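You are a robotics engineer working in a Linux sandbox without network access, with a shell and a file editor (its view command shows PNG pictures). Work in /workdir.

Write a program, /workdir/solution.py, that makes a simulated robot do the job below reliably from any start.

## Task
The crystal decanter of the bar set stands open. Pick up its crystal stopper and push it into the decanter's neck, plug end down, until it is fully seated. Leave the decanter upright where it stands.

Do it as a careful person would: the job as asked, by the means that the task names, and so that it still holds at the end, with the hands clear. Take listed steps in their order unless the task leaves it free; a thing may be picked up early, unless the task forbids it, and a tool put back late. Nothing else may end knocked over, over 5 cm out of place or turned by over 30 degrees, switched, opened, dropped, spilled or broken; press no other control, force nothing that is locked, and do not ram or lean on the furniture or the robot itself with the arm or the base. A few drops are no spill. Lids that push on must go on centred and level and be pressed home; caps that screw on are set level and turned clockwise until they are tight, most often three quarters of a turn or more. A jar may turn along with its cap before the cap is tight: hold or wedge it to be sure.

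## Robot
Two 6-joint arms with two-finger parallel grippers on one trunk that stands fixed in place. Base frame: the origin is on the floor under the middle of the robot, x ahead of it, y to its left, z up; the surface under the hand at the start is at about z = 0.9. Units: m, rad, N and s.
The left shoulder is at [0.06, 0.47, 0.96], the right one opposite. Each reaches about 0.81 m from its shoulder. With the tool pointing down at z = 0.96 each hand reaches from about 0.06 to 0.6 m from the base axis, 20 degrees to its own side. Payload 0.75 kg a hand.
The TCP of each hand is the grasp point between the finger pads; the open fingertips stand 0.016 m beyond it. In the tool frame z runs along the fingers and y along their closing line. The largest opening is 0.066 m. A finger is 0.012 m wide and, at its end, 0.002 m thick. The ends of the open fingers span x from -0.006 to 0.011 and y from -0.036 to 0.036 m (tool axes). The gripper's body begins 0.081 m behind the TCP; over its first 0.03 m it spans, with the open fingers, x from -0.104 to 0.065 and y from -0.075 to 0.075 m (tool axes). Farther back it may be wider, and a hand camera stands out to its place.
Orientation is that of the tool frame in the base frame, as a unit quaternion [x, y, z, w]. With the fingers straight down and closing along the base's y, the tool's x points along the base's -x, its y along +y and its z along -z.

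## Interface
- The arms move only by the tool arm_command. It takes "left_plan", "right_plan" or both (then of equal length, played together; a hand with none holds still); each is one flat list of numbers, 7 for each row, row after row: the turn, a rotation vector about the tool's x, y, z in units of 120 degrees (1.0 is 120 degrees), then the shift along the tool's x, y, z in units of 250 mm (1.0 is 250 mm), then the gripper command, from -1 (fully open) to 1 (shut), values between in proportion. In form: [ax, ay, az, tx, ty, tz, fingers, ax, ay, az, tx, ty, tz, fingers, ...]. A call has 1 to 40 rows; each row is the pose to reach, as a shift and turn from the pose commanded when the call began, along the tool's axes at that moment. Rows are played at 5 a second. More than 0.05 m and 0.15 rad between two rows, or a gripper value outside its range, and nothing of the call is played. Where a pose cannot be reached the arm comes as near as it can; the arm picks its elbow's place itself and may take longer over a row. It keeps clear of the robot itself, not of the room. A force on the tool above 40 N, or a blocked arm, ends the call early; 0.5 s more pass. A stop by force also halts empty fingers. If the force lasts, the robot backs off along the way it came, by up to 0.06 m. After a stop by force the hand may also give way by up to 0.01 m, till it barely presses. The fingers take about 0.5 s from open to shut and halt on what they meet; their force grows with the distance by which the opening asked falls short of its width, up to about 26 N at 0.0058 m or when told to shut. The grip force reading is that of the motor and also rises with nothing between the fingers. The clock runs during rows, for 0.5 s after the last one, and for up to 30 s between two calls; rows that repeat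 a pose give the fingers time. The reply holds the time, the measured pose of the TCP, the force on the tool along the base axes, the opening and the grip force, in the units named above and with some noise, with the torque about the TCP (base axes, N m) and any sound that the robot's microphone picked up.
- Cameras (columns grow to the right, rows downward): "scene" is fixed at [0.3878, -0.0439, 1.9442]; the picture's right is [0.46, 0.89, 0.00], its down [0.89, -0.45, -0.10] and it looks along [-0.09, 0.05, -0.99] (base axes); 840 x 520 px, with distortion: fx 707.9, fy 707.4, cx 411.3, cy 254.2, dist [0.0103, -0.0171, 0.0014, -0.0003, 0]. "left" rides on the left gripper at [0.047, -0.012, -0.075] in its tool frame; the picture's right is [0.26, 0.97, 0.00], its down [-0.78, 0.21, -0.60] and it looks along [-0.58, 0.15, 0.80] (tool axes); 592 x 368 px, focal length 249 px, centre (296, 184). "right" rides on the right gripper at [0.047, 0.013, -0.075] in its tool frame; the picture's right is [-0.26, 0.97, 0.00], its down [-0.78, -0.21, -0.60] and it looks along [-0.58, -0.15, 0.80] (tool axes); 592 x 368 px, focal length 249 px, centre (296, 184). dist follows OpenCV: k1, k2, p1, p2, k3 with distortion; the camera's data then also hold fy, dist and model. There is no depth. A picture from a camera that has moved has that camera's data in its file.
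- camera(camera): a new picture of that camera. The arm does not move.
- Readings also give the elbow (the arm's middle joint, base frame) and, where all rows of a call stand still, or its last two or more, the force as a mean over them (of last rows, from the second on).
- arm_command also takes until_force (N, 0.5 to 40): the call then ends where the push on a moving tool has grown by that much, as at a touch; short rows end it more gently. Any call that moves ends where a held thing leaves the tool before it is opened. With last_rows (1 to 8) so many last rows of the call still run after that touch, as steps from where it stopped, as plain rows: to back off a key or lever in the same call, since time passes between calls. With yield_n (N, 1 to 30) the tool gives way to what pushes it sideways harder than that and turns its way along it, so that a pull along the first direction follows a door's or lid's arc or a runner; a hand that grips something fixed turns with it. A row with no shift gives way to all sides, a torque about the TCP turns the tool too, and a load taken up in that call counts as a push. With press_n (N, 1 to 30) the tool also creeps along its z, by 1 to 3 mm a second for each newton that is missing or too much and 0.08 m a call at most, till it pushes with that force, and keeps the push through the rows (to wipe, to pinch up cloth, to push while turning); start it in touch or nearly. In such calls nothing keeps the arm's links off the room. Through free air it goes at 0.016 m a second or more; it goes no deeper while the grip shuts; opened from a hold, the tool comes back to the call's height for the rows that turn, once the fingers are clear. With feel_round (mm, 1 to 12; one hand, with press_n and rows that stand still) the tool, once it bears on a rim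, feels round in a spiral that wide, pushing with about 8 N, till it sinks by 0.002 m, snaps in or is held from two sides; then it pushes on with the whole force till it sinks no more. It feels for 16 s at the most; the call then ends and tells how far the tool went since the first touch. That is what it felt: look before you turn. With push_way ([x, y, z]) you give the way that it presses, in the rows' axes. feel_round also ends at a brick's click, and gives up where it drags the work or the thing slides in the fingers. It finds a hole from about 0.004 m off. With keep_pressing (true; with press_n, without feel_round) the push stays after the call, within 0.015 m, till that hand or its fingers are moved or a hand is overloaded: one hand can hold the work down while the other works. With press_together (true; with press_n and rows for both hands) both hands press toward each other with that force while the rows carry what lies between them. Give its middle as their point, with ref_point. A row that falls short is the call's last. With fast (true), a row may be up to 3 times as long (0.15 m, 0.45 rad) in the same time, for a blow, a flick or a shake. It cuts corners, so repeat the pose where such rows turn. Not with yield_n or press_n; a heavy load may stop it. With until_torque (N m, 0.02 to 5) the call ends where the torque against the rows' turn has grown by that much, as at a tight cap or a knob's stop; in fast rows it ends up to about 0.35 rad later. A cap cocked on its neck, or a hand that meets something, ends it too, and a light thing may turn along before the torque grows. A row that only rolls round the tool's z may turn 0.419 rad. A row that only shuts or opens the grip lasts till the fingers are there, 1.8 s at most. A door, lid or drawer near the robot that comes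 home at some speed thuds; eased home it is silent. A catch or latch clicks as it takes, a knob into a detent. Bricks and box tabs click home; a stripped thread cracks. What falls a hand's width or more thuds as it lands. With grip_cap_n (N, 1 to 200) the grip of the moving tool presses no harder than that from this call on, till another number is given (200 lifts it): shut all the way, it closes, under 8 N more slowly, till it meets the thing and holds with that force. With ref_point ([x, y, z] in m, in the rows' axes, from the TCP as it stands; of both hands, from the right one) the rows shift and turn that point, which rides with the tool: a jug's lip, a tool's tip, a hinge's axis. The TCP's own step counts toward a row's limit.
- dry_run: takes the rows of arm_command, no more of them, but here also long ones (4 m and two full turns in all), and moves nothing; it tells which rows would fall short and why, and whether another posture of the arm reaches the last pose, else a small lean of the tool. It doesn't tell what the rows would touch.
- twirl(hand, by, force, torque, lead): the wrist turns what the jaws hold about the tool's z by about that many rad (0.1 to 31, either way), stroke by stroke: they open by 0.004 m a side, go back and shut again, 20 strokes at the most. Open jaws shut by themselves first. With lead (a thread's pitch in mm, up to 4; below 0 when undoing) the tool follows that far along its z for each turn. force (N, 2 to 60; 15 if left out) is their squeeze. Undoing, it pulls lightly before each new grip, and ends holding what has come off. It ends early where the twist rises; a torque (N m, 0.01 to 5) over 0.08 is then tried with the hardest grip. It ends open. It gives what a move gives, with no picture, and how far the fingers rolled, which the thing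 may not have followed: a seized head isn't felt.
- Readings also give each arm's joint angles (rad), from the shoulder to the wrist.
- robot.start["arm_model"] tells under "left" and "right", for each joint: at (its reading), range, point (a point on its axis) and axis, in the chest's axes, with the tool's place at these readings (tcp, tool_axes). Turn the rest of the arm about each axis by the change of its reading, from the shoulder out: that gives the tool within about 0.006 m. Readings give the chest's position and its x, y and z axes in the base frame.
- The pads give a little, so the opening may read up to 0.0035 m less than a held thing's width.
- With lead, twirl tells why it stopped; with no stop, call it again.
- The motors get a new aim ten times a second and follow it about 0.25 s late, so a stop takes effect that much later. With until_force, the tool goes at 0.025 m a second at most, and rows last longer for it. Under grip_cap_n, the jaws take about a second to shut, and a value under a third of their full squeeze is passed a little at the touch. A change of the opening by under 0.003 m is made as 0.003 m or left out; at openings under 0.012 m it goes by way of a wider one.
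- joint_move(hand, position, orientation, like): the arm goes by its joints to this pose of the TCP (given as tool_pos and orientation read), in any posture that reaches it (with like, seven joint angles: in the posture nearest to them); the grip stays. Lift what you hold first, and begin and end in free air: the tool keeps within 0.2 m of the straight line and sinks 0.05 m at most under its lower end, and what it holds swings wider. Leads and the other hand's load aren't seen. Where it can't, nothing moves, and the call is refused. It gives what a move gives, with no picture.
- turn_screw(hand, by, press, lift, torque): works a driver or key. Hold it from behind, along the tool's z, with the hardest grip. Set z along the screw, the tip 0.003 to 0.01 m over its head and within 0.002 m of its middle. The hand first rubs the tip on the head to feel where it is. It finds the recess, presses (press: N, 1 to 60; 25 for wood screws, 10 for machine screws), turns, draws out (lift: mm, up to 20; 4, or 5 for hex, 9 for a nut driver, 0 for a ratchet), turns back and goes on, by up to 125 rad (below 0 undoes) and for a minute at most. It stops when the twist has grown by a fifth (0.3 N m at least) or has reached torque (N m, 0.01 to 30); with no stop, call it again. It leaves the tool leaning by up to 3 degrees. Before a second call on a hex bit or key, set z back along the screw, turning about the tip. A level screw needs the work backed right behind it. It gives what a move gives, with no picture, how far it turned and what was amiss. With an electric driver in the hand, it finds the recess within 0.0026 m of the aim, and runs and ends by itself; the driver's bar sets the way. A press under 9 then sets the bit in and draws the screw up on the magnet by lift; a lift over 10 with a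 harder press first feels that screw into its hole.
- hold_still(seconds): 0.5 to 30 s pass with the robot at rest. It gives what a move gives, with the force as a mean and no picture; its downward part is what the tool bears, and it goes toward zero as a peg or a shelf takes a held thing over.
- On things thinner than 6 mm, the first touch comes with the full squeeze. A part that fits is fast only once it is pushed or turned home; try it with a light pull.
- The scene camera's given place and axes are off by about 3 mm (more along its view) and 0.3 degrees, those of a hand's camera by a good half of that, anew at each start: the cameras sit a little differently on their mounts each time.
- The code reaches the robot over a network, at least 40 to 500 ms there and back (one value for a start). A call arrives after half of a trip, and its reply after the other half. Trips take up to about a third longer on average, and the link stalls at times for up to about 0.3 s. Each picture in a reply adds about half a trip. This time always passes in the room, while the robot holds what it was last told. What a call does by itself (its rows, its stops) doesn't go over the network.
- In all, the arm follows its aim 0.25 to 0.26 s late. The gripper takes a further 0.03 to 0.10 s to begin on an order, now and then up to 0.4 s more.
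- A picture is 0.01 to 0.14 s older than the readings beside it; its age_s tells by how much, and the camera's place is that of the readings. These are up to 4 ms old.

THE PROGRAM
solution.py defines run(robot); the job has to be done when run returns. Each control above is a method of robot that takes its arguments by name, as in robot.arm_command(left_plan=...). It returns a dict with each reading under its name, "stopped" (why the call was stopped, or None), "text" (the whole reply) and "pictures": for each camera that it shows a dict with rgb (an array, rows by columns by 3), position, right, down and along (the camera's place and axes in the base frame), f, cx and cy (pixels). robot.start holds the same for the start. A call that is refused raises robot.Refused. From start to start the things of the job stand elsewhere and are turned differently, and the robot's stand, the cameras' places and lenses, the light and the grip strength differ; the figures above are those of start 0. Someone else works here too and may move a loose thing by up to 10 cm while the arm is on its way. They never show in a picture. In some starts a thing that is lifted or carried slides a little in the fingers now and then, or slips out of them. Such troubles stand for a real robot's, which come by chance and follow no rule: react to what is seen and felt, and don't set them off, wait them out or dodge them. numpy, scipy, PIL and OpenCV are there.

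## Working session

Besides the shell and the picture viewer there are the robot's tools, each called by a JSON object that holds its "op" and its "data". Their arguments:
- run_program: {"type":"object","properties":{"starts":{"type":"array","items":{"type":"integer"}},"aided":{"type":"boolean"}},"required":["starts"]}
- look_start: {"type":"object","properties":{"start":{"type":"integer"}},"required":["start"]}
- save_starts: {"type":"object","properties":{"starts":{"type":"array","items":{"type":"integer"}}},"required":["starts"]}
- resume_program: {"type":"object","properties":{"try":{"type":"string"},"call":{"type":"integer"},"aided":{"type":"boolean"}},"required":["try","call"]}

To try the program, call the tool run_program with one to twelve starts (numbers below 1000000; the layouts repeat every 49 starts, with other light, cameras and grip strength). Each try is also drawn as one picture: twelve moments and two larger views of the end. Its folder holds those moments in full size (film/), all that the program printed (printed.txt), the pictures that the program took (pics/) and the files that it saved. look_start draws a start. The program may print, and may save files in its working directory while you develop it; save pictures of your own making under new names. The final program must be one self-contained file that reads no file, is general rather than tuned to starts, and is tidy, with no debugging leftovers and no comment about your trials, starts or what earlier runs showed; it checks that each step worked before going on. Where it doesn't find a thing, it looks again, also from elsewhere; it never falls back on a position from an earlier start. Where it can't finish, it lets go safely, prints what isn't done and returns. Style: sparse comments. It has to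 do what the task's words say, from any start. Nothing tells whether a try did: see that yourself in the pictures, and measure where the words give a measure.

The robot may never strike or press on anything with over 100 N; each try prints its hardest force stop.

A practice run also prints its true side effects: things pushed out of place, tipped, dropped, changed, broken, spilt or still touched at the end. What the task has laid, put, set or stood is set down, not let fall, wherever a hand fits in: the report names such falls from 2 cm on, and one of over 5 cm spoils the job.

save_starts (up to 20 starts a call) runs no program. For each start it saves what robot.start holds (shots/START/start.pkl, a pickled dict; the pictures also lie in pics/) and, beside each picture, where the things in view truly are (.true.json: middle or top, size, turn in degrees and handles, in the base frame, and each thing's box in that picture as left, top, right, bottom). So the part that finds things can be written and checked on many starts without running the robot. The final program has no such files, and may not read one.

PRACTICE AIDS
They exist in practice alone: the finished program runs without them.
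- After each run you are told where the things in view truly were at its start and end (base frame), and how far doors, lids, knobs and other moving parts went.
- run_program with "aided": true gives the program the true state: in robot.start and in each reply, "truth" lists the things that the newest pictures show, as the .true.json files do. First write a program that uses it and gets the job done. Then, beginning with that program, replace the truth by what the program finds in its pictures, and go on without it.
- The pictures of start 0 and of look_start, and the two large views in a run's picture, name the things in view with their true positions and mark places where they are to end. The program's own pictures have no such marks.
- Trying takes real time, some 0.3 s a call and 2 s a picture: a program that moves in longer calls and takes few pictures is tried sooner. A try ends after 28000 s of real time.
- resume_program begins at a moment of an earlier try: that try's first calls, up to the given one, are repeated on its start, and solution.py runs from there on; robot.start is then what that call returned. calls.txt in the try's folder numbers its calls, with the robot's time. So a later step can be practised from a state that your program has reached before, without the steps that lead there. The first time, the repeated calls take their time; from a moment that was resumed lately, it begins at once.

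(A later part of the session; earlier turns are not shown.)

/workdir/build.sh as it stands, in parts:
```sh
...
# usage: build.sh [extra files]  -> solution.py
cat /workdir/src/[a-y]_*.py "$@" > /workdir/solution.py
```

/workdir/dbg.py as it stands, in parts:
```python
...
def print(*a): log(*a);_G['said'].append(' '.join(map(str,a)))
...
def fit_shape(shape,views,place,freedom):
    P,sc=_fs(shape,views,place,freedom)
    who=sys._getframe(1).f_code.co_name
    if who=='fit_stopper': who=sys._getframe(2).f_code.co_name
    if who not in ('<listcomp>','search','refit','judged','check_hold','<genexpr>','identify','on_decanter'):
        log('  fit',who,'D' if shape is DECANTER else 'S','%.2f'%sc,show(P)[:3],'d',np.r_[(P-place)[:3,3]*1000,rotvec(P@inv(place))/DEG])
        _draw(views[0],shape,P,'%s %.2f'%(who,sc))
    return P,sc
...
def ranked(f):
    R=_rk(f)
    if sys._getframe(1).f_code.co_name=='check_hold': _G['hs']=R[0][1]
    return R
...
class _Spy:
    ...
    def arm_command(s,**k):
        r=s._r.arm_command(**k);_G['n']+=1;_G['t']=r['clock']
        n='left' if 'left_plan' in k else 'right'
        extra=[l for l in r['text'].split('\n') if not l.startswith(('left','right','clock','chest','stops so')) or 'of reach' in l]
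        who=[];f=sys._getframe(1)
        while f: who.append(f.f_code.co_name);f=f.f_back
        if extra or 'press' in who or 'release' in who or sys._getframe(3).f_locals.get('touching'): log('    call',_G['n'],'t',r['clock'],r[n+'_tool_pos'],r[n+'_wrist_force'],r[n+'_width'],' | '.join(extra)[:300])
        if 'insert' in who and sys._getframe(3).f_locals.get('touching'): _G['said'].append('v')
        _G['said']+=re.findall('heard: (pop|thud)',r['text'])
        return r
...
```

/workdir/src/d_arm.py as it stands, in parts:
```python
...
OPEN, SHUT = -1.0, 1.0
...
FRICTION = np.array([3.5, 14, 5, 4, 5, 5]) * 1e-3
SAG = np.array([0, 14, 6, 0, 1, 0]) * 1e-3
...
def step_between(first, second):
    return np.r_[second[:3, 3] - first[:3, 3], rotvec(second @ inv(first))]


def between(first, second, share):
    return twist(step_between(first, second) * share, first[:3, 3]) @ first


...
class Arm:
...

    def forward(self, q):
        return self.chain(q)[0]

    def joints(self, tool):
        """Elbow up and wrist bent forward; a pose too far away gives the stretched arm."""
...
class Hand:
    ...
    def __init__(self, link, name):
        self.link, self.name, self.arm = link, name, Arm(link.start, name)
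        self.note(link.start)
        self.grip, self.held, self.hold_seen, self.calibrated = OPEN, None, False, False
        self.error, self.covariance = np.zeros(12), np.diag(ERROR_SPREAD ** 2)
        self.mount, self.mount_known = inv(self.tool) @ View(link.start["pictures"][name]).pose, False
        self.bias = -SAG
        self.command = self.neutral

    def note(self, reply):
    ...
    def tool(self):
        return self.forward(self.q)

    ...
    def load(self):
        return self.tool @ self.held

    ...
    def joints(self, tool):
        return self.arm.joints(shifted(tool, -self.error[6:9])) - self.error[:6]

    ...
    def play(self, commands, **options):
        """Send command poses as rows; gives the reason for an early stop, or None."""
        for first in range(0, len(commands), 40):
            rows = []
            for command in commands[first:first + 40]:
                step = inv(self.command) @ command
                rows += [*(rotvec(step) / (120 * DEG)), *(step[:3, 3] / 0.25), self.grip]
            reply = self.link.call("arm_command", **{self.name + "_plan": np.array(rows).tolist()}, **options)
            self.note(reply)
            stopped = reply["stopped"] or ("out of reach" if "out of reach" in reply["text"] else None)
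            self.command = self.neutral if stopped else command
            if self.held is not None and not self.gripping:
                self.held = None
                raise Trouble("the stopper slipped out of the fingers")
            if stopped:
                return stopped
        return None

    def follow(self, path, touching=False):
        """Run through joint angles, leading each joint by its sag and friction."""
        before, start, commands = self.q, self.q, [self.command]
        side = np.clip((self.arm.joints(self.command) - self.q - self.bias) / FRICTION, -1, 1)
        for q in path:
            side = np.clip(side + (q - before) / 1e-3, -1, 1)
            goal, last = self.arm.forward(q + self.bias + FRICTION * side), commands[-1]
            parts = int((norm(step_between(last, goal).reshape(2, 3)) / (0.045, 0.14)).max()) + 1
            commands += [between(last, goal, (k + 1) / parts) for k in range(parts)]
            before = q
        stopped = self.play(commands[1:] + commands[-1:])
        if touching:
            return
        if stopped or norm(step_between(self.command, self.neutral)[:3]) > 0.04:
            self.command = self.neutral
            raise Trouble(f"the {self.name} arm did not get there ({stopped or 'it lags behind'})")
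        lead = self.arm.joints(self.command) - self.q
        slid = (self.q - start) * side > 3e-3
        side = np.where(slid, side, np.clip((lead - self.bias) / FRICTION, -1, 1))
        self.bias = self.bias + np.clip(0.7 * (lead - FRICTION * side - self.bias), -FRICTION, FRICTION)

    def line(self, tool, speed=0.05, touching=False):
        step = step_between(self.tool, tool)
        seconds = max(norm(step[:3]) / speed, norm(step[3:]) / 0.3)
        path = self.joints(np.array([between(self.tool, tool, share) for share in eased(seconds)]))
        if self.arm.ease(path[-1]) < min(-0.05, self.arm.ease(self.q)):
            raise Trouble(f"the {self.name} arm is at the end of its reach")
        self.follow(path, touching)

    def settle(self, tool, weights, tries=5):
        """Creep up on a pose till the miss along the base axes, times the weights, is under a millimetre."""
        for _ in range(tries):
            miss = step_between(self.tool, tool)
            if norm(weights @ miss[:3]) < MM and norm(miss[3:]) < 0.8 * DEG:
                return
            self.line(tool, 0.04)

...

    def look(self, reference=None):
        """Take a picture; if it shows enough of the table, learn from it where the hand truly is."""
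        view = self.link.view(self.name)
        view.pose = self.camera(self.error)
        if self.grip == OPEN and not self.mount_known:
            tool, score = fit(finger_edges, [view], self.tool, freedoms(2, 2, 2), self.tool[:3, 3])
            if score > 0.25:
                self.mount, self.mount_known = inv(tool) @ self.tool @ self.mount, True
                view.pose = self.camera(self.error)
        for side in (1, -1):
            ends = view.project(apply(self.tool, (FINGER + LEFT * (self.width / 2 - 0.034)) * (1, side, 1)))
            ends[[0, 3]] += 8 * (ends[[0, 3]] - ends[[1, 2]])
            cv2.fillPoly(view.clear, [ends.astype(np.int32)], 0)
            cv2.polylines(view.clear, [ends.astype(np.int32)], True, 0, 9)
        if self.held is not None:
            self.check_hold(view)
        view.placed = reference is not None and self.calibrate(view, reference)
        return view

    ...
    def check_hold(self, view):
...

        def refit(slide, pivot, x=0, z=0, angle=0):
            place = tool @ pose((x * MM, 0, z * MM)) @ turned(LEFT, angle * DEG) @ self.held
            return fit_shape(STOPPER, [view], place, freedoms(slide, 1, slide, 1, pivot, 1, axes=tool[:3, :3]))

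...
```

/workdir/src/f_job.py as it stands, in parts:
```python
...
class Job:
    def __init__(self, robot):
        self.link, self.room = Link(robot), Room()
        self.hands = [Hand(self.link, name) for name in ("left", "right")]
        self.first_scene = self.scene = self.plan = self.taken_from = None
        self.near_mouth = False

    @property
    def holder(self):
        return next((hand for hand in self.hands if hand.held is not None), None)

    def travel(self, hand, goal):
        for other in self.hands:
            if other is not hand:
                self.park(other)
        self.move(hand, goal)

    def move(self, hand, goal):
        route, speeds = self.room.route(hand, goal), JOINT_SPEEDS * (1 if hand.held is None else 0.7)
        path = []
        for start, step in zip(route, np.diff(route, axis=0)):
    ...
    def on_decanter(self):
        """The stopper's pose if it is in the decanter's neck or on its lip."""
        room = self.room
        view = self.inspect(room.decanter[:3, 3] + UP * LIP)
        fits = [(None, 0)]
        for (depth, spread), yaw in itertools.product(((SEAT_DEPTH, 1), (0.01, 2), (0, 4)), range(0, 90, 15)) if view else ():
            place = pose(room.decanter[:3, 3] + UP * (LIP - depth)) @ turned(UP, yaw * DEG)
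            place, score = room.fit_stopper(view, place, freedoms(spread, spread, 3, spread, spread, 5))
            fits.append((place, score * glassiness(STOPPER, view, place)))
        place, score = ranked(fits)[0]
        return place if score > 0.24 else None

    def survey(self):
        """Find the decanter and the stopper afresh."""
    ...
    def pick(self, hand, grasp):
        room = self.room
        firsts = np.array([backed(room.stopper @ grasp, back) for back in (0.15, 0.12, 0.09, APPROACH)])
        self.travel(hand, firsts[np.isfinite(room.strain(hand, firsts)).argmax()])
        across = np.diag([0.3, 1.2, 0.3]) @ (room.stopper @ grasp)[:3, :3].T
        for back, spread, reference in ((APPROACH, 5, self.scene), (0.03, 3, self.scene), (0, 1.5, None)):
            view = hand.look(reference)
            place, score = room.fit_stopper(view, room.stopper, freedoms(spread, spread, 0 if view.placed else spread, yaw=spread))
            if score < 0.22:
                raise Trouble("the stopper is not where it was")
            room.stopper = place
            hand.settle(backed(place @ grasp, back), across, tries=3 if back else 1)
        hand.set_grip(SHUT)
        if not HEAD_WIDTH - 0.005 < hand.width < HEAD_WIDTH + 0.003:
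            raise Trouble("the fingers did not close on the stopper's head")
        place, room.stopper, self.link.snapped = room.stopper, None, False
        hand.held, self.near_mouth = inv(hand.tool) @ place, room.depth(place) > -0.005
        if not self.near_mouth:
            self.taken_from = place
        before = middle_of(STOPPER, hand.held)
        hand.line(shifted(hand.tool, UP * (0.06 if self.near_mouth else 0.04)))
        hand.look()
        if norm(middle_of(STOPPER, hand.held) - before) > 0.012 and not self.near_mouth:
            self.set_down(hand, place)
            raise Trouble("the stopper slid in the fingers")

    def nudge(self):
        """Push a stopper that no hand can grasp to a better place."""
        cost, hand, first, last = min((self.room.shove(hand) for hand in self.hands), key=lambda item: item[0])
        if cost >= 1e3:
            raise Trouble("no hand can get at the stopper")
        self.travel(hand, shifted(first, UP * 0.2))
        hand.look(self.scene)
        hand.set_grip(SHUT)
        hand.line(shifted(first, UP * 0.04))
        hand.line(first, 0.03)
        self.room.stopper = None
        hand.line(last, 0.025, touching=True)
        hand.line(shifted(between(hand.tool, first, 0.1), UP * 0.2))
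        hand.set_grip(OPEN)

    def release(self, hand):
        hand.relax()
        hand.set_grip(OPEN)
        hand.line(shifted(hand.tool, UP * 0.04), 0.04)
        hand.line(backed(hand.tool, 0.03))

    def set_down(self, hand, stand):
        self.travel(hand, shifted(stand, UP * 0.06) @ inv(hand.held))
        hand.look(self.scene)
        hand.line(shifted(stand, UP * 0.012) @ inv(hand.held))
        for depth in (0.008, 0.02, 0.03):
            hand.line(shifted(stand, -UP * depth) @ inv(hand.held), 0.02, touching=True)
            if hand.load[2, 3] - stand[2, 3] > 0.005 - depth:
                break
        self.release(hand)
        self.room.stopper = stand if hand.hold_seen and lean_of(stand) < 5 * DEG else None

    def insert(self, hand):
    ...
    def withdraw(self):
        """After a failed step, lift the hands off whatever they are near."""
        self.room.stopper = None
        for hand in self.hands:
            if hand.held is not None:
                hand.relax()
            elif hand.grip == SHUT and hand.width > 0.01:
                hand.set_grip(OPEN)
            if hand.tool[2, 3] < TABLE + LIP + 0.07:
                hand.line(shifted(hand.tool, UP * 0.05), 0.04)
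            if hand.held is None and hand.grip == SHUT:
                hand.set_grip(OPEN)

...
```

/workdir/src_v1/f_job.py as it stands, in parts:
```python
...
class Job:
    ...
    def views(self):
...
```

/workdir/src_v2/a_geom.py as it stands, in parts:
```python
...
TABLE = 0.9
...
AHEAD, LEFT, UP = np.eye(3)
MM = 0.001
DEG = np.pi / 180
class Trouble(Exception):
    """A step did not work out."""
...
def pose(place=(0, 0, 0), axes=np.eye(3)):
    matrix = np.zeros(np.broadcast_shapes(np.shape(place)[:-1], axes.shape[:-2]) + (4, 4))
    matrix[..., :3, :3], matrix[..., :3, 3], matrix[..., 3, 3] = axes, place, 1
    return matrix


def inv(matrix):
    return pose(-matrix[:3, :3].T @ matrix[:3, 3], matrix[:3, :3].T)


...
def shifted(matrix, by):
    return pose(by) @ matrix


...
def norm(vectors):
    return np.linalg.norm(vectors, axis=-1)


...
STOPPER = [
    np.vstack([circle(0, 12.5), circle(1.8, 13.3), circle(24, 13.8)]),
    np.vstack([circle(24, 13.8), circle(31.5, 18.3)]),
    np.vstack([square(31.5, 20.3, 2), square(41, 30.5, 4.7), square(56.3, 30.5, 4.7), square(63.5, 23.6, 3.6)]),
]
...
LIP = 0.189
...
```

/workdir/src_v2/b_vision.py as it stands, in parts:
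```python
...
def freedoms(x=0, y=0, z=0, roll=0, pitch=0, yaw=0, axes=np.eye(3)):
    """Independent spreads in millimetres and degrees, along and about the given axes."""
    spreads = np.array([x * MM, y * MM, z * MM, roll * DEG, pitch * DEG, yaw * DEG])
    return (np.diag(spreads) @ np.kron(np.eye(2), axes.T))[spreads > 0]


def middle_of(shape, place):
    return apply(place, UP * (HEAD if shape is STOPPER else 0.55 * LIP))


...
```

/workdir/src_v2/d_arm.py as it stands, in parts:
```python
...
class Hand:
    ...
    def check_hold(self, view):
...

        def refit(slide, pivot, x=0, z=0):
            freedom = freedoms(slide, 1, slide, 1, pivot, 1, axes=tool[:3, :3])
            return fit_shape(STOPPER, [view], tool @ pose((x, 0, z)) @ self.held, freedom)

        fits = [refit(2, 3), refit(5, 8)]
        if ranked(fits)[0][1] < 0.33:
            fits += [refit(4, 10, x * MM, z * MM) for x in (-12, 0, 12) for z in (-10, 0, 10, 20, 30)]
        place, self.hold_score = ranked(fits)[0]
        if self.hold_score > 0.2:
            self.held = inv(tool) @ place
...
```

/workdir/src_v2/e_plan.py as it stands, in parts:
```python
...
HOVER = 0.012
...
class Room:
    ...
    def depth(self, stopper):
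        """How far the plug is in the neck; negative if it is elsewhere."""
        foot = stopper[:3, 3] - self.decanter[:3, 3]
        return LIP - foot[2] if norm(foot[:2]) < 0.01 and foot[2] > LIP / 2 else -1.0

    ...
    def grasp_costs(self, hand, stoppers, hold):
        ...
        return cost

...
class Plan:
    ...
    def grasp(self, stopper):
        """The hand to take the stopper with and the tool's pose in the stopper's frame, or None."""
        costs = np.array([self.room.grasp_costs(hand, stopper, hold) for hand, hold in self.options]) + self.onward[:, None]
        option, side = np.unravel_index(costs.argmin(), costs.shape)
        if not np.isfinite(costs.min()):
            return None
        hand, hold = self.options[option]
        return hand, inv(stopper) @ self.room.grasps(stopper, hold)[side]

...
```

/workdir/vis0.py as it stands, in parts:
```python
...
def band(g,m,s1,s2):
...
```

```bash
cd /workdir && for s in 26 31 32 29 27; do echo "#### $s"; awk '/^== insert/{n++} n==1{print} /^== on_dec/{if(n==1)m++} m==1&&/on_decanter 0|none/{exit}' runs/028_start$s/log.txt | grep -v -E "tile|fit insert|look" | cut -c1-150 | tail -17; done
```

```text
#### 26
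  fit line_up D 0.17 [408.2  -4.6 900. ] d [1.6 1.  0.  0.  0.  0. ]
  settle 3 [-0.4  1.   0.1 -0.2  0.  -0.4]
    TRUE sto [0.402, -0.007, 1.132] y-54.0 t0 dec [0.401, -0.005, 0.994] y-142.0 t0
  fit line_up D 0.31 [406.6  -3.6 900. ] d [0. 2. 0. 0. 0. 0.]
  settle 3 [ 2.4 -0.9  2.8  0.2  0.5  0.3]
    call 31 t 62.6 [0.4008, -0.0077, 1.1264] [15.2, -22.6, 8.4] 0.0603 
== press t 62.6 call 31 left
    call 32 t 64.7 [0.4004, -0.0071, 1.1157] [15.1, -20.4, 7.7] 0.0603 
    call 33 t 68.4 [0.398, -0.0044, 1.1142] [-7.7, 12.3, -9.1] 0.0603 heard: snap | stopped in row 15 (left hand): the force on the tool changed by as
    call 34 t 70.2 [0.3983, -0.0063, 1.1128] [11.2, -19.5, 8.7] 0.0603 
    call 35 t 72.0 [0.3978, -0.0052, 1.1099] [7.7, -11.8, 4.3] 0.066 
    call 36 t 74.4 [0.3993, -0.0039, 1.1317] [-2.4, 4.4, -8.3] 0.066 
    call 37 t 76.1 [0.3865, 0.0182, 1.1353] [10.5, -16.9, 3.8] 0.066 heard: pop
== on_decanter t 76.1 call 37
    call 38 t 78.6 [0.3149, 0.1192, 1.1749] [11.0, -12.1, 6.8] 0.066 
    TRUE sto [0.402, -0.004, 1.091] y-58.0 t0 dec [0.401, -0.005, 0.994] y-142.0 t0
  on_decanter 0.41 gl 1.00 depth 27.4 lean 0.3 [ 406.    -3.5 1061.6    0.3    0.1   27.9]
#### 31
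  fit line_up D 0.23 [ 506.3 -182.6  900.4] d [-0.1 -0.6  0.   0.   0.   0. ]
  settle 3 [-2.6 -1.5 -0.5 -0.  -0.5  0. ]
    TRUE sto [0.504, -0.181, 1.136] y-145.0 t1 dec [0.503, -0.18, 0.994] y8.0 t0
  fit line_up D 0.30 [ 506.7 -182.8  900.4] d [ 0.4 -0.3  0.   0.   0.   0. ]
  settle 1 [ 0.4 -0.2  0.1  0.   0.  -0.1]
    call 52 t 112.8 [0.5036, -0.1809, 1.1266] [15.2, 8.3, 5.0] 0.0604 
== press t 112.8 call 52 right
    call 53 t 114.7 [0.5039, -0.1811, 1.1163] [18.0, 9.1, 6.4] 0.0604 
    call 54 t 117.7 [0.5011, -0.1834, 1.1153] [-9.8, -5.8, -9.3] 0.0604 heard: snap | stopped in row 12 (right hand): the force on the tool changed by
    call 55 t 119.4 [0.5031, -0.1825, 1.1141] [10.8, 8.0, 9.0] 0.0604 
    call 56 t 122.1 [0.5032, -0.1828, 1.114] [-2.6, -2.7, -2.0] 0.066 
    call 57 t 124.4 [0.5073, -0.1837, 1.1341] [1.3, 0.7, -7.7] 0.066 heard: pop
    call 58 t 126.1 [0.488, -0.1979, 1.1491] [12.0, 8.6, 4.8] 0.066 
== on_decanter t 126.1 call 58
    call 59 t 128.8 [0.397, -0.2511, 1.2135] [1.3, 0.2, -7.8] 0.066 
    TRUE sto [0.503, -0.181, 1.091] y-147.0 t0 dec [0.503, -0.18, 0.994] y8.0 t0
  on_decanter 0.38 gl 1.00 depth 27.8 lean 0.3 [ 506.1 -183.  1061.6   -0.2    0.2   33.4]
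#### 32
  fit line_up D 0.27 [ 462.6 -203.3  900. ] d [-1.  -0.2  0.   0.   0.   0. ]
  settle 1 [ 0.6 -0.   1.   0.  -0.3 -0.2]
    TRUE sto [0.457, -0.205, 1.131] y-120.0 t1 dec [0.456, -0.205, 0.994] y5.0 t0
  fit line_up D 0.37 [ 462.4 -203.5  900. ] d [-0.1 -0.2  0.   0.   0.   0. ]
  settle 1 [-1.7 -0.5 -0.8  0.1  0.1  0.1]
    call 27 t 63.8 [0.4564, -0.2063, 1.1246] [12.7, 5.9, 4.0] 0.0602 
== press t 63.8 call 27 right
    call 28 t 65.6 [0.4566, -0.2051, 1.114] [3.2, -0.3, 9.1] 0.0602 
    call 29 t 68.0 [0.4565, -0.2049, 1.1121] [-3.9, -2.0, -1.6] 0.0602 heard: snap | stopped in row 9 (right hand): the force on the tool changed by a
    call 30 t 69.6 [0.4558, -0.2043, 1.112] [8.7, 0.1, 7.8] 0.0602 
    call 31 t 71.3 [0.456, -0.204, 1.1114] [8.7, 2.6, 4.0] 0.066 
    call 32 t 73.6 [0.451, -0.2033, 1.1479] [-0.6, 0.9, -7.4] 0.066 heard: pop
    call 33 t 75.2 [0.4358, -0.2254, 1.1541] [12.2, 6.9, 3.5] 0.066 
== on_decanter t 75.2 call 33
    call 34 t 78.7 [0.3526, -0.2709, 1.2114] [1.3, -1.9, -8.0] 0.066 
    TRUE sto [0.455, -0.204, 1.091] y-121.0 t0 dec [0.455, -0.204, 0.994] y3.0 t0
  on_decanter 0.39 gl 1.00 depth 28.8 lean 0.2 [ 461.5 -203.1 1060.2    0.2    0.    60.4]
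#### 29
  settle 2 [ 1.  -0.6  1.4  0.1  0.2  0.1]
    TRUE sto [0.435, 0.05, 1.132] y-50.0 t0 dec [0.436, 0.05, 0.994] y72.0 t0
  fit line_up D 0.31 [436.5  53.  901. ] d [-0.3  0.5  0.   0.   0.   0. ]
  settle 1 [ 0.   0.9 -0.3  0.1  0.2 -0.1]
    call 27 t 54.4 [0.4361, 0.0545, 1.1233] [16.2, -16.0, 7.2] 0.0603 
== press t 54.4 call 27 left
    call 28 t 56.2 [0.437, 0.0551, 1.1125] [17.4, -16.2, 7.0] 0.0603 
    call 29 t 59.6 [0.4354, 0.0571, 1.1105] [-6.0, 6.4, -7.7] 0.0603 heard: snap | stopped in row 13 (left hand): the force on the tool changed by as 
    call 30 t 61.3 [0.437, 0.0566, 1.1096] [13.1, -9.9, 8.8] 0.0603 
    call 31 t 64.0 [0.4372, 0.0567, 1.1098] [-3.9, 3.6, -3.7] 0.0661 
    call 32 t 66.2 [0.4381, 0.0556, 1.1313] [-2.8, 2.7, -11.2] 0.0661 
    call 33 t 67.9 [0.4239, 0.0759, 1.1419] [12.0, -13.4, 4.0] 0.0661 
== on_decanter t 67.9 call 33
    call 34 t 70.4 [0.3333, 0.1687, 1.1747] [9.7, -10.3, 7.0] 0.0661 
    TRUE sto [0.436, 0.05, 1.099] y-50.0 t0 dec [0.436, 0.05, 0.994] y72.0 t0
    call 36 t 74.2 [0.3558, 0.1451, 1.2044] [-10.6, 11.1, -16.5] 0.0661 
  on_decanter 0.34 gl 1.00 depth 21.4 lean 0.1 [ 437.    53.4 1068.6    0.1   -0.1   40.5]
#### 27
  settle 3 [ 2.   0.2  0.3  0.1  0.6 -0. ]
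    TRUE sto [0.422, -0.143, 1.13] y-139.0 t0 dec [0.422, -0.143, 0.994] y-43.0 t0
  fit line_up D 0.36 [ 423.8 -148.9  900. ] d [1.2 0.7 0.  0.  0.  0. ]
  settle 3 [ 0.7 -0.2  1.1  0.   0.  -0.2]
    call 52 t 102.8 [0.4277, -0.1467, 1.1174] [11.1, 9.5, 7.1] 0.0603 
== press t 102.8 call 52 right
    call 53 t 104.6 [0.4263, -0.1475, 1.1094] [4.6, 3.9, 2.8] 0.0603 
    call 54 t 106.4 [0.425, -0.1489, 1.1092] [-4.9, -5.4, -7.3] 0.0603 stopped in row 6 (right hand): the force on the tool changed by as much as was 
    call 55 t 109.3 [0.425, -0.1478, 1.107] [-7.0, -5.4, -9.1] 0.0603 heard: snap | stopped in row 12 (right hand): the force on the tool changed by a
    call 56 t 110.9 [0.4257, -0.1465, 1.106] [8.8, 6.2, 8.5] 0.0603 
    call 57 t 113.4 [0.4255, -0.1467, 1.106] [-3.2, -2.3, -2.7] 0.0659 
    call 58 t 115.6 [0.4252, -0.1451, 1.1306] [-2.2, -2.1, -9.1] 0.0659 
    call 59 t 117.4 [0.4049, -0.1594, 1.1421] [11.2, 8.3, 4.8] 0.0659 
== on_decanter t 117.4 call 59
    call 60 t 120.2 [0.3429, -0.2257, 1.1935] [-0.1, 0.7, -9.3] 0.0659 
    TRUE sto [0.422, -0.143, 1.099] y-140.0 t0 dec [0.422, -0.143, 0.994] y-43.0 t0
  on_decanter 0.37 gl 1.00 depth 20.5 lean 0.1 [ 423.2 -148.7 1068.5   -0.1   -0.    39.8]
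```

```bash
cd /workdir && grep -v -E "tile" runs/028_start28/log.txt | cut -c1-260 | sed -n '8,62p'
```

```text
  identify S [429.6 152.6 948.7] ['0.36', '0.16', '0.17', '0.16', '0.19'] [430.  152.  948.7] 0
== pick t 22.9 call 7 left (array([ 0. ,  0. , 48.7]), 130)
  look left placed [ 0.8  1.8 -1.   0.2  0.3  0.1]
  fit pick S 0.37 [429.5 152.3 900. ] d [-0.5  0.3  0.   0.   0.   1.5]
  settle 1 [0.3 0.2 0.5 0.2 0.4 0. ]
  look left placed [ 0.2 -0.1 -0.8  0.  -0.   0. ]
  fit pick S 0.36 [429.7 152.5 900. ] d [ 0.3  0.2  0.   0.   0.  -0. ]
  settle 1 [ 1.  -0.1 -0.4  0.1  0.2  0.3]
  look left - [0. 0. 0. 0. 0. 0.]
  fit pick S 0.37 [429.3 153.9 900.3] d [-0.4  1.4  0.3  0.   0.   0. ]
  settle 1 [ 1.3 -1.5  0.4  0.1 -0.1 -0.2]
    TRUE sto [0.426, 0.151, 0.962] y-90.0 t1 dec [0.456, -0.03, 0.994] y134.0 t0
  look left - [0. 0. 0. 0. 0. 0.] held 0.41 d [-1.  -1.1  0.2] [-0.2  0.3  0.7] at [425.3 154.8 930.9]
== insert t 42.3 call 17 left
    TRUE sto [0.459, 0.081, 1.15] y-43.0 t20 dec [0.456, -0.03, 0.994] y134.0 t0
  look left NOT PLACED [0. 0. 0. 0. 0. 0.] held 0.35 d [ -3.3  -2.4 -16.6] [  0.4 -68.9  -0.2] at [ 485.7   59.3 1151.7]
  fit insert D 0.44 [457.2 -28.  900.8] d [2.4 0.4 0.8 0.  0.  0. ]
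    call 20 t 53.1 [0.3702, 0.0978, 1.0723] [6.9, -6.7, 5.0] 0.0603 left hand out of reach, approached as far as the arm can: row 12 (row 12: joint 5 at its end (1 is at the shoulder); short by 0.011 m and 0.07 rad)
Trouble: the left arm did not get there (out of reach).
Trouble: the left arm is at the end of its reach.
== set_down t 54.7 call 21 left (array([340., 150., 900.]), 0)
    TRUE sto [0.353, 0.167, 0.98] y-125.0 t69 dec [0.456, -0.03, 0.994] y134.0 t0
  look left placed [-0.5 -0.1 -0.5  0.2 -0.1  0.1] held 0.22 d [-13.1   0.1  18.5] [-0.  -2.8  0.4] at [333.3 143.  930.6]
    call 25 t 66.7 [0.3513, 0.1662, 0.9506] [2.3, -3.9, 4.4] 0.0603 
    call 26 t 68.6 [0.3502, 0.1661, 0.9374] [-0.7, 2.5, 2.1] 0.0603 
    call 27 t 70.2 [0.3509, 0.1649, 0.9313] [3.2, -7.2, 11.6] 0.0603 
    call 28 t 71.9 [0.3509, 0.165, 0.9313] [3.1, -4.9, -2.9] 0.0603 
    call 29 t 74.6 [0.3509, 0.1649, 0.9314] [-1.7, 3.5, -2.0] 0.066 
    call 30 t 76.8 [0.35, 0.1662, 0.9688] [-1.4, 0.9, -9.4] 0.066 
    call 31 t 78.7 [0.3451, 0.1573, 0.9966] [-9.1, 13.9, -7.2] 0.066 
== pick t 78.7 call 31 right (array([ 0. ,  0. , 48.7]), 135)
    TRUE sto [0.36, 0.177, 0.924] y-120.0 t65 dec [0.456, -0.03, 0.994] y134.0 t0
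  look right placed [ 1.6  1.3 -1.2 -0.3  0.2 -0.2]
  fit pick S 0.20 [344.5 153.8 900. ] d [4.5 3.8 0.  0.  0.  1.9]
Trouble: the stopper is not where it was.
== survey t 96.2 call 35
  search 1.4s [('0.32', [454.0, -28.0], 0), ('0.26', [448.0, -23.0], 0), ('0.24', [687.0, -319.0], 0), ('0.22', [666.0, -319.0], 0)]
  look right placed [ 0.3 -0.4  1.1  0.1 -0.1 -0. ]
  identify D [ 453.6  -28.3 1004. ] ['0.29'] [ 454.9  -28.5 1004. ] 0
== on_decanter t 108.2 call 39
  look right NOT PLACED [0. 0. 0. 0. 0. 0.]
  look right NOT PLACED [0. 0. 0. 0. 0. 0.]
  on_decanter 0.24 gl 1.00 depth 12.0 lean 0.3 [ 453.9  -28.3 1077.    -0.1    0.2   -0. ]
== pick t 113.9 call 43 right (array([ 0. ,  0. , 48.7]), 130)
  look right NOT PLACED [0. 0. 0. 0. 0. 0.]
  fit pick S 0.12 [ 462.8  -28.5 1072.5] d [ 8.9 -0.3 -4.5 -0.   0.  -1.6]
Trouble: the stopper is not where it was.
== survey t 118.8 call 45
  search 1.3s [('0.32', [454.0, -28.0], 0), ('0.27', [448.0, -23.0], 0), ('0.24', [687.0, -319.0], 0), ('0.22', [666.0, -319.0], 0)]
  look right placed [-0.3 -0.2  0.6 -0.  -0.   0. ]
  identify D [ 453.6  -28.4 1004. ] ['0.29'] [ 454.4  -28.9 1004. ] 0
== on_decanter t 130.1 call 49
  look right NOT PLACED [0. 0. 0. 0. 0. 0.]
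  look right NOT PLACED [0. 0. 0. 0. 0. 0.]
  on_decanter 0.25 gl 1.00 depth -1000.0 lean 5.2 [ 442.5  -28.1 1083.6    2.8    4.8   62.9]
```

```bash
cd /workdir && cat > solution.py <<'E'
import numpy as np
def sh(r):
    print(r['clock'],r['right_tool_pos'],r['right_orientation'],r['right_wrist_force'],r['right_width'],r['right_joint angles'],[l for l in r['text'].split('\n') if not l.startswith(('left_','right_','chest','clock')) and 'allow' not in l])
def run(robot):
    sh(robot.start)
    for k in range(2): sh(robot.arm_command(right_plan=[0,0,0,0,0,0,1.]*5))
    sh(robot.arm_command(right_plan=[0,0,0,0,0,0,-1.]*5))
    sh(robot.arm_command(right_plan=[0,0,0,0,0,0,-1.]*5))
E
```

```text
(no output)
```

{"op": "resume_program", "data": {"try": "runs/028_start31", "call": 54}}

```text
start 31: the program ran to its end; ended at 125 s after 4 calls; force stops 0; side effects: none; picture: runs/029_start31/film.png
truly, at the start (base frame, m): crystal decanter middle [0.503, -0.18, 0.994], turned 8.0 degrees; crystal stopper middle [0.48, 0.1, 0.932], turned -90.0 degrees
truly, at the end (base frame, m): crystal decanter middle [0.503, -0.18, 0.994], turned 8.0 degrees; crystal stopper middle [0.503, -0.18, 1.099], turned -145.0 degrees; leather coaster middle [0.731, -0.117, 0.911], turned -90.0 degrees; cut glass tumbler middle [0.728, -0.324, 0.958], turned -69.0 degrees; leather coaster middle [0.731, -0.325, 0.911], turned -90.0 degrees; leather bar mat middle [0.835, -0.221, 0.908], turned -90.0 degrees; cut glass tumbler middle [0.772, 0.051, 0.947], turned -82.0 degrees
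truly, parts that move: tablet lid turns from 0 (shut) to 126 (open) degrees: 126.5 at the start, 126.5 to 126.5 on the way, 126.5 at the end
117.7 [0.5012, -0.1833, 1.115] [-0.275, 0.886, 0.119, 0.353] [-8.9, -4.8, -9.5] 0.0604 [0.559, 0.098, 0.0, 1.45, 0.061, 0.834, -0.066] ['heard: snap', "stopped in row 12 (right hand): the force on the tool changed by as much as was asked; the commanded pose now lies on the row's line, as far along as the tool got"]
119.4 [0.5012, -0.1832, 1.115] [-0.276, 0.887, 0.119, 0.352] [-9.5, -5.1, -8.1] 0.0604 [0.559, 0.099, 0.0, 1.447, 0.061, 0.838, -0.068] []
121.1 [0.5012, -0.1831, 1.115] [-0.276, 0.887, 0.118, 0.351] [-8.3, -4.5, -7.5] 0.0604 [0.559, 0.099, 0.0, 1.447, 0.061, 0.838, -0.068] []
123.4 [0.5014, -0.1835, 1.1147] [-0.277, 0.887, 0.116, 0.352] [3.2, 1.7, 2.4] 0.066 [0.56, 0.099, 0.0, 1.447, 0.058, 0.838, -0.068] []
125.1 [0.5013, -0.1835, 1.1145] [-0.277, 0.887, 0.116, 0.352] [3.0, 0.7, 2.0] 0.066 [0.56, 0.099, 0.0, 1.447, 0.058, 0.838, -0.068] []
```

{"op": "resume_program", "data": {"try": "runs/028_start31", "call": 55}}

```text
start 31: the program ran to its end; ended at 127 s after 4 calls; force stops 0; side effects: none; picture: runs/030_start31/film.png
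truly, at the start (base frame, m): crystal decanter middle [0.503, -0.18, 0.994], turned 8.0 degrees; crystal stopper middle [0.48, 0.1, 0.932], turned -90.0 degrees
truly, at the end (base frame, m): crystal decanter middle [0.503, -0.18, 0.994], turned 8.0 degrees; crystal stopper middle [0.503, -0.18, 1.099], turned -145.0 degrees; leather coaster middle [0.731, -0.117, 0.911], turned -90.0 degrees; cut glass tumbler middle [0.728, -0.324, 0.958], turned -69.0 degrees; leather coaster middle [0.731, -0.325, 0.911], turned -90.0 degrees; leather bar mat middle [0.835, -0.221, 0.908], turned -90.0 degrees; cut glass tumbler middle [0.772, 0.051, 0.947], turned -82.0 degrees
119.4 [0.5031, -0.1824, 1.1138] [-0.27, 0.876, 0.125, 0.381] [11.9, 9.2, 8.4] 0.0604 [0.56, 0.075, 0.0, 1.513, 0.063, 0.731, -0.068] []
121.1 [0.503, -0.1825, 1.1138] [-0.27, 0.875, 0.125, 0.381] [10.2, 8.2, 8.0] 0.0604 [0.56, 0.075, 0.0, 1.513, 0.063, 0.731, -0.068] []
122.8 [0.503, -0.1825, 1.1138] [-0.27, 0.875, 0.125, 0.381] [10.0, 8.1, 7.2] 0.0604 [0.56, 0.073, 0.0, 1.515, 0.063, 0.73, -0.068] []
125.5 [0.5031, -0.1828, 1.1138] [-0.271, 0.875, 0.123, 0.382] [1.1, -1.1, 0.1] 0.066 [0.562, 0.073, 0.0, 1.515, 0.054, 0.73, -0.065] []
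127.2 [0.5031, -0.1827, 1.1138] [-0.271, 0.875, 0.123, 0.382] [2.1, -0.9, -0.3] 0.066 [0.562, 0.073, 0.0, 1.515, 0.054, 0.73, -0.065] []
```

```bash
cd /workdir && grep -v -E "tile|identify|search" runs/028_start32/log.txt | cut -c1-250 | tail -62; python - <<'E'
import pickle,numpy as np
np.set_printoptions(precision=2,suppress=True,linewidth=200)
V=pickle.load(open('runs/028_start32/views.pkl','rb'))
for v in V[-10:]:
    print(v['pic'],v['hand'],v['who'],v['q'],v['tool'][:3,3])
E
```

```text
== survey t 397.7 call 180
    TRUE dec [0.456, -0.204, 0.994] y4.0 t0
  look right placed [ 0.3 -0.9 -0.2 -0.1  0.  -0.2]
== on_decanter t 410.5 call 184
    TRUE sto [0.434, 0.003, 0.932] y-112.0 t0 dec [0.456, -0.204, 0.994] y4.0 t0
  look right placed [ 0.1 -0.1 -0.3 -0.1  0.   0. ]
  on_decanter: none
  look right placed [-0.2  1.3  0.2  0.1 -0.1  0.1]
== pick t 418.2 call 188 right (array([ 0. ,  0. , 48.7]), 155)
  look right placed [-0.4  0.1 -0.4  0.   0.1  0.1]
  fit pick S 0.44 [440.4   4.2 900. ] d [-0.2  0.3  0.   0.   0.   0.1]
  settle 3 [-10.6  -6.   -0.9   0.7  -1.4  -1.1]
  look right placed [ 0.4 -0.3 -0.2  0.  -0.1 -0.1]
  fit pick S 0.46 [440.6   3.9 900. ] d [ 0.2 -0.3  0.   0.   0.   0.2]
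  settle 3 [-13.4  -2.9 -12.6   0.4  -2.2  -0.2]
  look right - [0. 0. 0. 0. 0. 0.]
  fit pick S 0.46 [440.9   3.6 900.2] d [ 0.4 -0.3  0.2  0.   0.  -0.1]
  settle 1 [-17.8  -3.9 -10.4   0.9  -2.1  -0.7]
    TRUE sto [0.44, 0.004, 0.975] y-115.0 t1 dec [0.456, -0.204, 0.994] y4.0 t0
  look right - [0. 0. 0. 0. 0. 0.] held 0.41 d [-0.6 -2.6  0.4] [0.4 0.1 2. ] at [446.9   5.5 943.4]
== insert t 444.2 call 202 right
    TRUE sto [0.407, -0.325, 1.149] y-159.0 t7 dec [0.456, -0.204, 0.994] y4.0 t0
  look right NOT PLACED [0. 0. 0. 0. 0. 0.] held 0.40 d [-0.1 -1.2  1.4] [-0.6 -3.1 -1.3] at [ 417.  -321.1 1119.4]
  fit insert D 0.43 [ 464.5 -201.7  900.6] d [1.6 1.2 0.6 0.  0.  0. ]
    TRUE sto [0.438, -0.216, 1.148] y-146.0 t4 dec [0.456, -0.204, 0.994] y4.0 t0
  look right - [0. 0. 0. 0. 0. 0.] held 0.44 d [0.2 0.  0.6] [ 0.1 -1.9 -0.3] at [ 446.8 -213.1 1117.2]
  fit line_up D 0.07 [ 464.5 -202.7  900.6] d [ 0.1 -1.   0.   0.   0.   0. ]
  settle 3 [18.9  1.   5.4 -0.2  0.5  0.3]
    TRUE sto [0.444, -0.211, 1.12] y-145.0 t1 dec [0.456, -0.204, 0.994] y4.0 t0
  look right - [0. 0. 0. 0. 0. 0.] held 0.38 d [-0.   0.1 -0.3] [-0.1 -0.1 -0.3] at [ 450.8 -210.  1089.6]
  fit line_up D 0.05 [ 464.5 -202.1  900.6] d [ 0.  -0.4  0.   0.   0.   0. ]
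  settle 3 [11.8  0.7  4.2 -0.3  0.  -0.1]
    call 214 t 466.4 [0.4636, -0.1972, 1.1496] [-7.0, -3.7, -8.4] 0.0604 stopped in row 3 (right hand): the force on the tool passed its limit at 40 N (the readings are from after the stop); the commanded pose is now the measured one
    call 215 t 468.3 [0.468, -0.1952, 1.1482] [-13.3, -11.1, -7.0] 0.0604 
== press t 468.3 call 215 right
    call 216 t 470.3 [0.4685, -0.1949, 1.1476] [14.7, 9.5, 20.2] 0.0604 
    call 217 t 472.2 [0.4688, -0.1944, 1.146] [-10.1, -6.7, -10.5] 0.0604 stopped in row 6 (right hand): the force on the tool changed by as much as was asked; the commanded pose now lies on the row's line, as far along as the tool got
    call 218 t 477.6 [0.4811, -0.1823, 1.1153] [-5.2, -3.6, -8.4] 0.0604 stopped in row 24 (right hand): the force on the tool changed by as much as was asked; the commanded pose now lies on the row's line, as far along as the tool got
    call 219 t 483.0 [0.499, -0.1709, 1.0732] [8.7, 2.9, 18.7] 0.0604 
Trouble: the plug did not snap home.
== insert t 487.3 call 221 right
    TRUE sto [0.439, -0.305, 1.177] y18.0 t128 dec [0.456, -0.204, 0.994] y4.0 t0
  look right NOT PLACED [0. 0. 0. 0. 0. 0.] held 0.28 d [22.9 -1.7 22. ] [ 0.1  1.7 -0.5] at [ 431.9 -304.  1070.3]
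  fit insert D 0.44 [ 464.2 -202.8  900.9] d [-0.3 -1.1  0.3  0.   0.   0. ]
    TRUE sto [0.46, -0.198, 1.206] y35.0 t127 dec [0.456, -0.204, 0.994] y4.0 t0
  look right - [0. 0. 0. 0. 0. 0.] held 0.27 d [  0.5  -2.1 -31.9] [ 1.8 39.9  0.5] at [ 419.5 -234.5 1132.6]
  fit line_up D 0.00 [ 464.2 -202.8  900.9] d [0. 0. 0. 0. 0. 0.]
  settle 3 [-12.7  -1.6   4.9   0.9  -8.9  -0.7]
    TRUE sto [0.472, -0.19, 1.204] y-156.0 t86 dec [0.456, -0.204, 0.994] y4.0 t0
  look right - [0. 0. 0. 0. 0. 0.] held 0.18 d [0. 0. 0.] [0. 0. 0.] at [ 485.1 -191.2 1109.5]
  fit line_up D 0.00 [ 464.2 -202.8  900.9] d [0. 0. 0. 0. 0. 0.]
Trouble: the stopper sits askew in the fingers.
== set_down t 510.0 call 230 right (array([440.9,   3.6, 900.2]), 0)
    call 231 t 512.0 [0.4898, -0.1528, 1.2374] [-12.4, -7.1, -9.5] 0.0604 right hand out of reach, approached as far as the arm can: row 6 (row 6: the arm can't take that pose from this posture; short by 0.006 m and 0.035 rad)
Trouble: the right arm did not get there (out of reach).
== set_down t 513.6 call 232 right (array([440.9,   3.6, 900.2]), 0)
    call 233 t 514.5 [0.4899, -0.1522, 1.2374] [-9.5, -5.3, -6.7] 0.0604 right hand out of reach, approached as far as the arm can: row 1 (row 1: the arm can't take that pose from this posture; short by 0.01 m and 0.052 rad)
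Trouble: the right arm did not get there (out of reach).
== set_down t 516.3 call 234 right (array([440.9,   3.6, 900.2]), 0)
    call 235 t 517.1 [0.4901, -0.1521, 1.2379] [-8.5, -6.5, -5.3] 0.0604 right hand out of reach, approached as far as the arm can: row 1 (row 1: the arm can't take that pose from this posture; short by 0.003 m and 0.017 rad)
Trouble: the right arm did not get there (out of reach).
Not done: the stopper is not seated in the decanter.
57 right pick [ 0.81  0.38  1.06  0.15  1.27 -0.37] [ 0.42 -0.05  1.08]
58 right pick [ 0.84  0.53  1.04  0.15  1.12 -0.35] [ 0.44 -0.01  1.01]
59 right pick [ 0.85  0.56  1.05  0.16  1.08 -0.34] [ 0.44 -0.    0.99]
60 right pick [ 0.86  0.64  0.86  0.14  1.15 -0.31] [0.45 0.02 1.01]
61 right insert [ 0.37 -0.2   1.46  0.03  1.34  0.05] [ 0.42 -0.32  1.19]
62 right line_up [ 0.6   0.14  1.05 -0.01  1.49  0.04] [ 0.46 -0.21  1.18]
63 right line_up [ 0.6   0.2   1.05 -0.02  1.5   0.04] [ 0.46 -0.2   1.15]
64 right insert [ 0.39 -0.13  1.46  0.05  1.27  0.07] [ 0.45 -0.3   1.17]
65 right line_up [ 0.61  0.15  1.02 -0.02  1.41  0.06] [ 0.47 -0.2   1.2 ]
66 right line_up [ 0.59 -0.15  1.76  0.08  0.25 -0.06] [ 0.49 -0.18  1.2 ]
```

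```bash
cd /workdir && cat > ed.py <<'E'
def sub(f,a,b,n=1):
    f='/workdir/src/'+f if '/' not in f and f[1]=='_' else f
    s=open(f).read();assert s.count(a)>=1,(f,a);assert n==0 or s.count(a)==n,(f,a,s.count(a));open(f,'w').write(s.replace(a,b))
def block(f,a,b,new):
    f='/workdir/src/'+f
    s=open(f).read();i=s.index(a);j=s.index(b,i) if b else len(s);open(f,'w').write(s[:i]+new+s[j:])
A,E_,J,V,C,G='d_arm.py','e_plan.py','f_job.py','b_vision.py','c_search.py','a_geom.py'
E
python - <<'E'
from ed import *
sub(A,'''        self.bias = -SAG
        self.command = self.neutral
''','''        self.command = self.leading(self.q)
''')
block(A,'''    @property
    def neutral''','''    @property
    def gripping''','''    @property
    def lead(self):
        """Where each joint's command lies in its dead band, from -1 to 1."""
        return (self.arm.joints(self.command) - self.q + SAG) / FRICTION

''')
sub(A,'''    def forward(self, q):
        return shifted(self.arm.forward(q + self.error[:6]), self.error[6:9])
''','''    def leading(self, q, lead=0):
        return self.arm.forward(q - SAG + FRICTION * lead)

    def forward(self, q):
        return shifted(self.arm.forward(q + self.error[:6]), self.error[6:9])
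''')
sub(A,'self.command = self.neutral if stopped else command','self.command = self.leading(self.q) if stopped else command')
block(A,'    def follow(self','    def line(self','''    def follow(self, path, touching=False):
        """Run through joint angles, leading each joint by its sag and friction."""
        before, start, lead, commands = self.q, self.q, self.lead.clip(-1, 1), [self.command]
        for q in path:
            lead = np.clip(lead + (q - before) / 1e-3, -1, 1)
            goal, last = self.leading(q, lead), commands[-1]
            parts = int((norm(step_between(last, goal).reshape(2, 3)) / (0.045, 0.14)).max()) + 1
            commands += [between(last, goal, (k + 1) / parts) for k in range(parts)]
            before = q
        stopped = self.play(commands[1:] + commands[-1:])
        if touching:
            return
        # The commanded pose can't be read, but in free air the arm rests within its dead band.
        lead = np.where((self.q - start) * lead > 3e-3, lead, self.lead.clip(-1, 1))
        self.command = self.leading(self.q, lead + 0.3 * (self.lead - lead).clip(-1, 1))
        if stopped or norm((self.tool - self.forward(before))[:3, 3]) > 0.05:
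            raise Trouble(f"the {self.name} arm did not get there ({stopped or 'it lags behind'})")

''')
block(A,'    def settle(self','    def look(self','''    def settle(self, tool, weights, tries):
        """Creep up on a pose till the miss along the base axes, times the weights, is under a millimetre."""
        for _ in range(tries):
            miss = step_between(self.tool, tool)
            if norm(weights @ miss[:3]) < MM and norm(miss[3:]) < 0.8 * DEG:
                return
            self.line(tool, 0.04)
        if norm(weights @ step_between(self.tool, tool)[:3]) > 0.008:
            raise Trouble(f"the {self.name} arm does not settle")

    def rise(self, height):
        """Go straight up, correcting the drift on the way."""
        start = self.tool
        for share in (0.2, 0.5, 1):
            self.line(shifted(start, UP * height * share), 0.04)

    def relax(self):
        """Stop pushing, without moving."""
        self.play([between(self.command, self.leading(self.q), share) for share in (0.25, 0.5, 0.75, 1, 1)])

    def set_grip(self, grip):
        self.grip, self.held = grip, None
        self.play([self.command] * 5)

    def bear_down(self, reading):
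        """Push straight down till the force reads this much; the arm then gives way by itself."""
        rows = [shifted(self.command, -UP * depth) for depth in np.arange(0.003, 0.075, 0.003)]
        if not self.play(rows, until_force=float(np.clip(reading - self.push, 2, 40))):
            self.relax()

''')
block(A,'        def refit(slide','        place, score = ranked','''        def refit(slide, pivot, x=0, z=0):
            freedom = freedoms(slide, 1, slide, 1, pivot, 1, axes=tool[:3, :3])
            place, score = fit_shape(STOPPER, [view], tool @ pose((x * MM, 0, z * MM)) @ self.held, freedom)
            return place, score * (0.9 if x or z else 1)

        fits = [refit(2, 3), refit(5, 8)]
        if ranked(fits)[0][1] < 0.3:
            fits += [refit(4, 10, x, z) for x in (-12, 0, 12) for z in (-10, 0, 10, 20, 30)]
''')
sub(J,'''        hand.relax()
        hand.set_grip(OPEN)
        hand.line(shifted(hand.tool, UP * 0.04), 0.04)
''','''        hand.set_grip(OPEN)
        hand.rise(0.045)
''')
sub(J,'''                break
        self.release(hand)
        self.room.stopper = stand if''','''                break
        hand.relax()
        self.release(hand)
        self.room.stopper = stand if''')
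sub(J,"hand.line(shifted(hand.tool, UP * 0.05), 0.04)","hand.rise(0.05)")
sub(J,"""        hand.held, self.near_mouth = inv(hand.tool) @ place, room.depth(place) > -0.005
        if not self.near_mouth:
            self.taken_from = place
        before = middle_of(STOPPER, hand.held)
        hand.line(shifted(hand.tool, UP * (0.06 if self.near_mouth else 0.04)))
        hand.look()
        if norm(middle_of(STOPPER, hand.held) - before) > 0.012 and not self.near_mouth:
""","""        hand.held, self.near_mouth = inv(hand.tool) @ place, place[2, 3] > TABLE + LIP / 2
        if self.near_mouth:
            hand.rise(0.06)
            hand.look()
            return
        before, self.taken_from = middle_of(STOPPER, hand.held), place
        hand.line(shifted(hand.tool, UP * 0.04))
        hand.look()
        if norm(middle_of(STOPPER, hand.held) - before) > 0.012:
""")
sub(J,"return place if score > 0.24 else None\n\n    def survey","return place if score > 0.29 else None\n\n    def survey")
sub(E_,'''        costs = np.array([self.room.grasp_costs(hand, stopper, hold) for hand, hold in self.options]) + self.onward[:, None]
''','''        lifted = shifted(stopper, UP * max(self.room.depth(stopper) + HOVER, 0))
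        costs = np.array([self.room.grasp_costs(hand, lifted, hold) for hand, hold in self.options]) + self.onward[:, None]
''')
sub('dbg.py',"sys._getframe(3).f_locals.get('touching'): log","sys._getframe(3).f_locals.get('touching') or 'rise' in who: log")
E
./build.sh dbg.py
```

```text
(no output)
```

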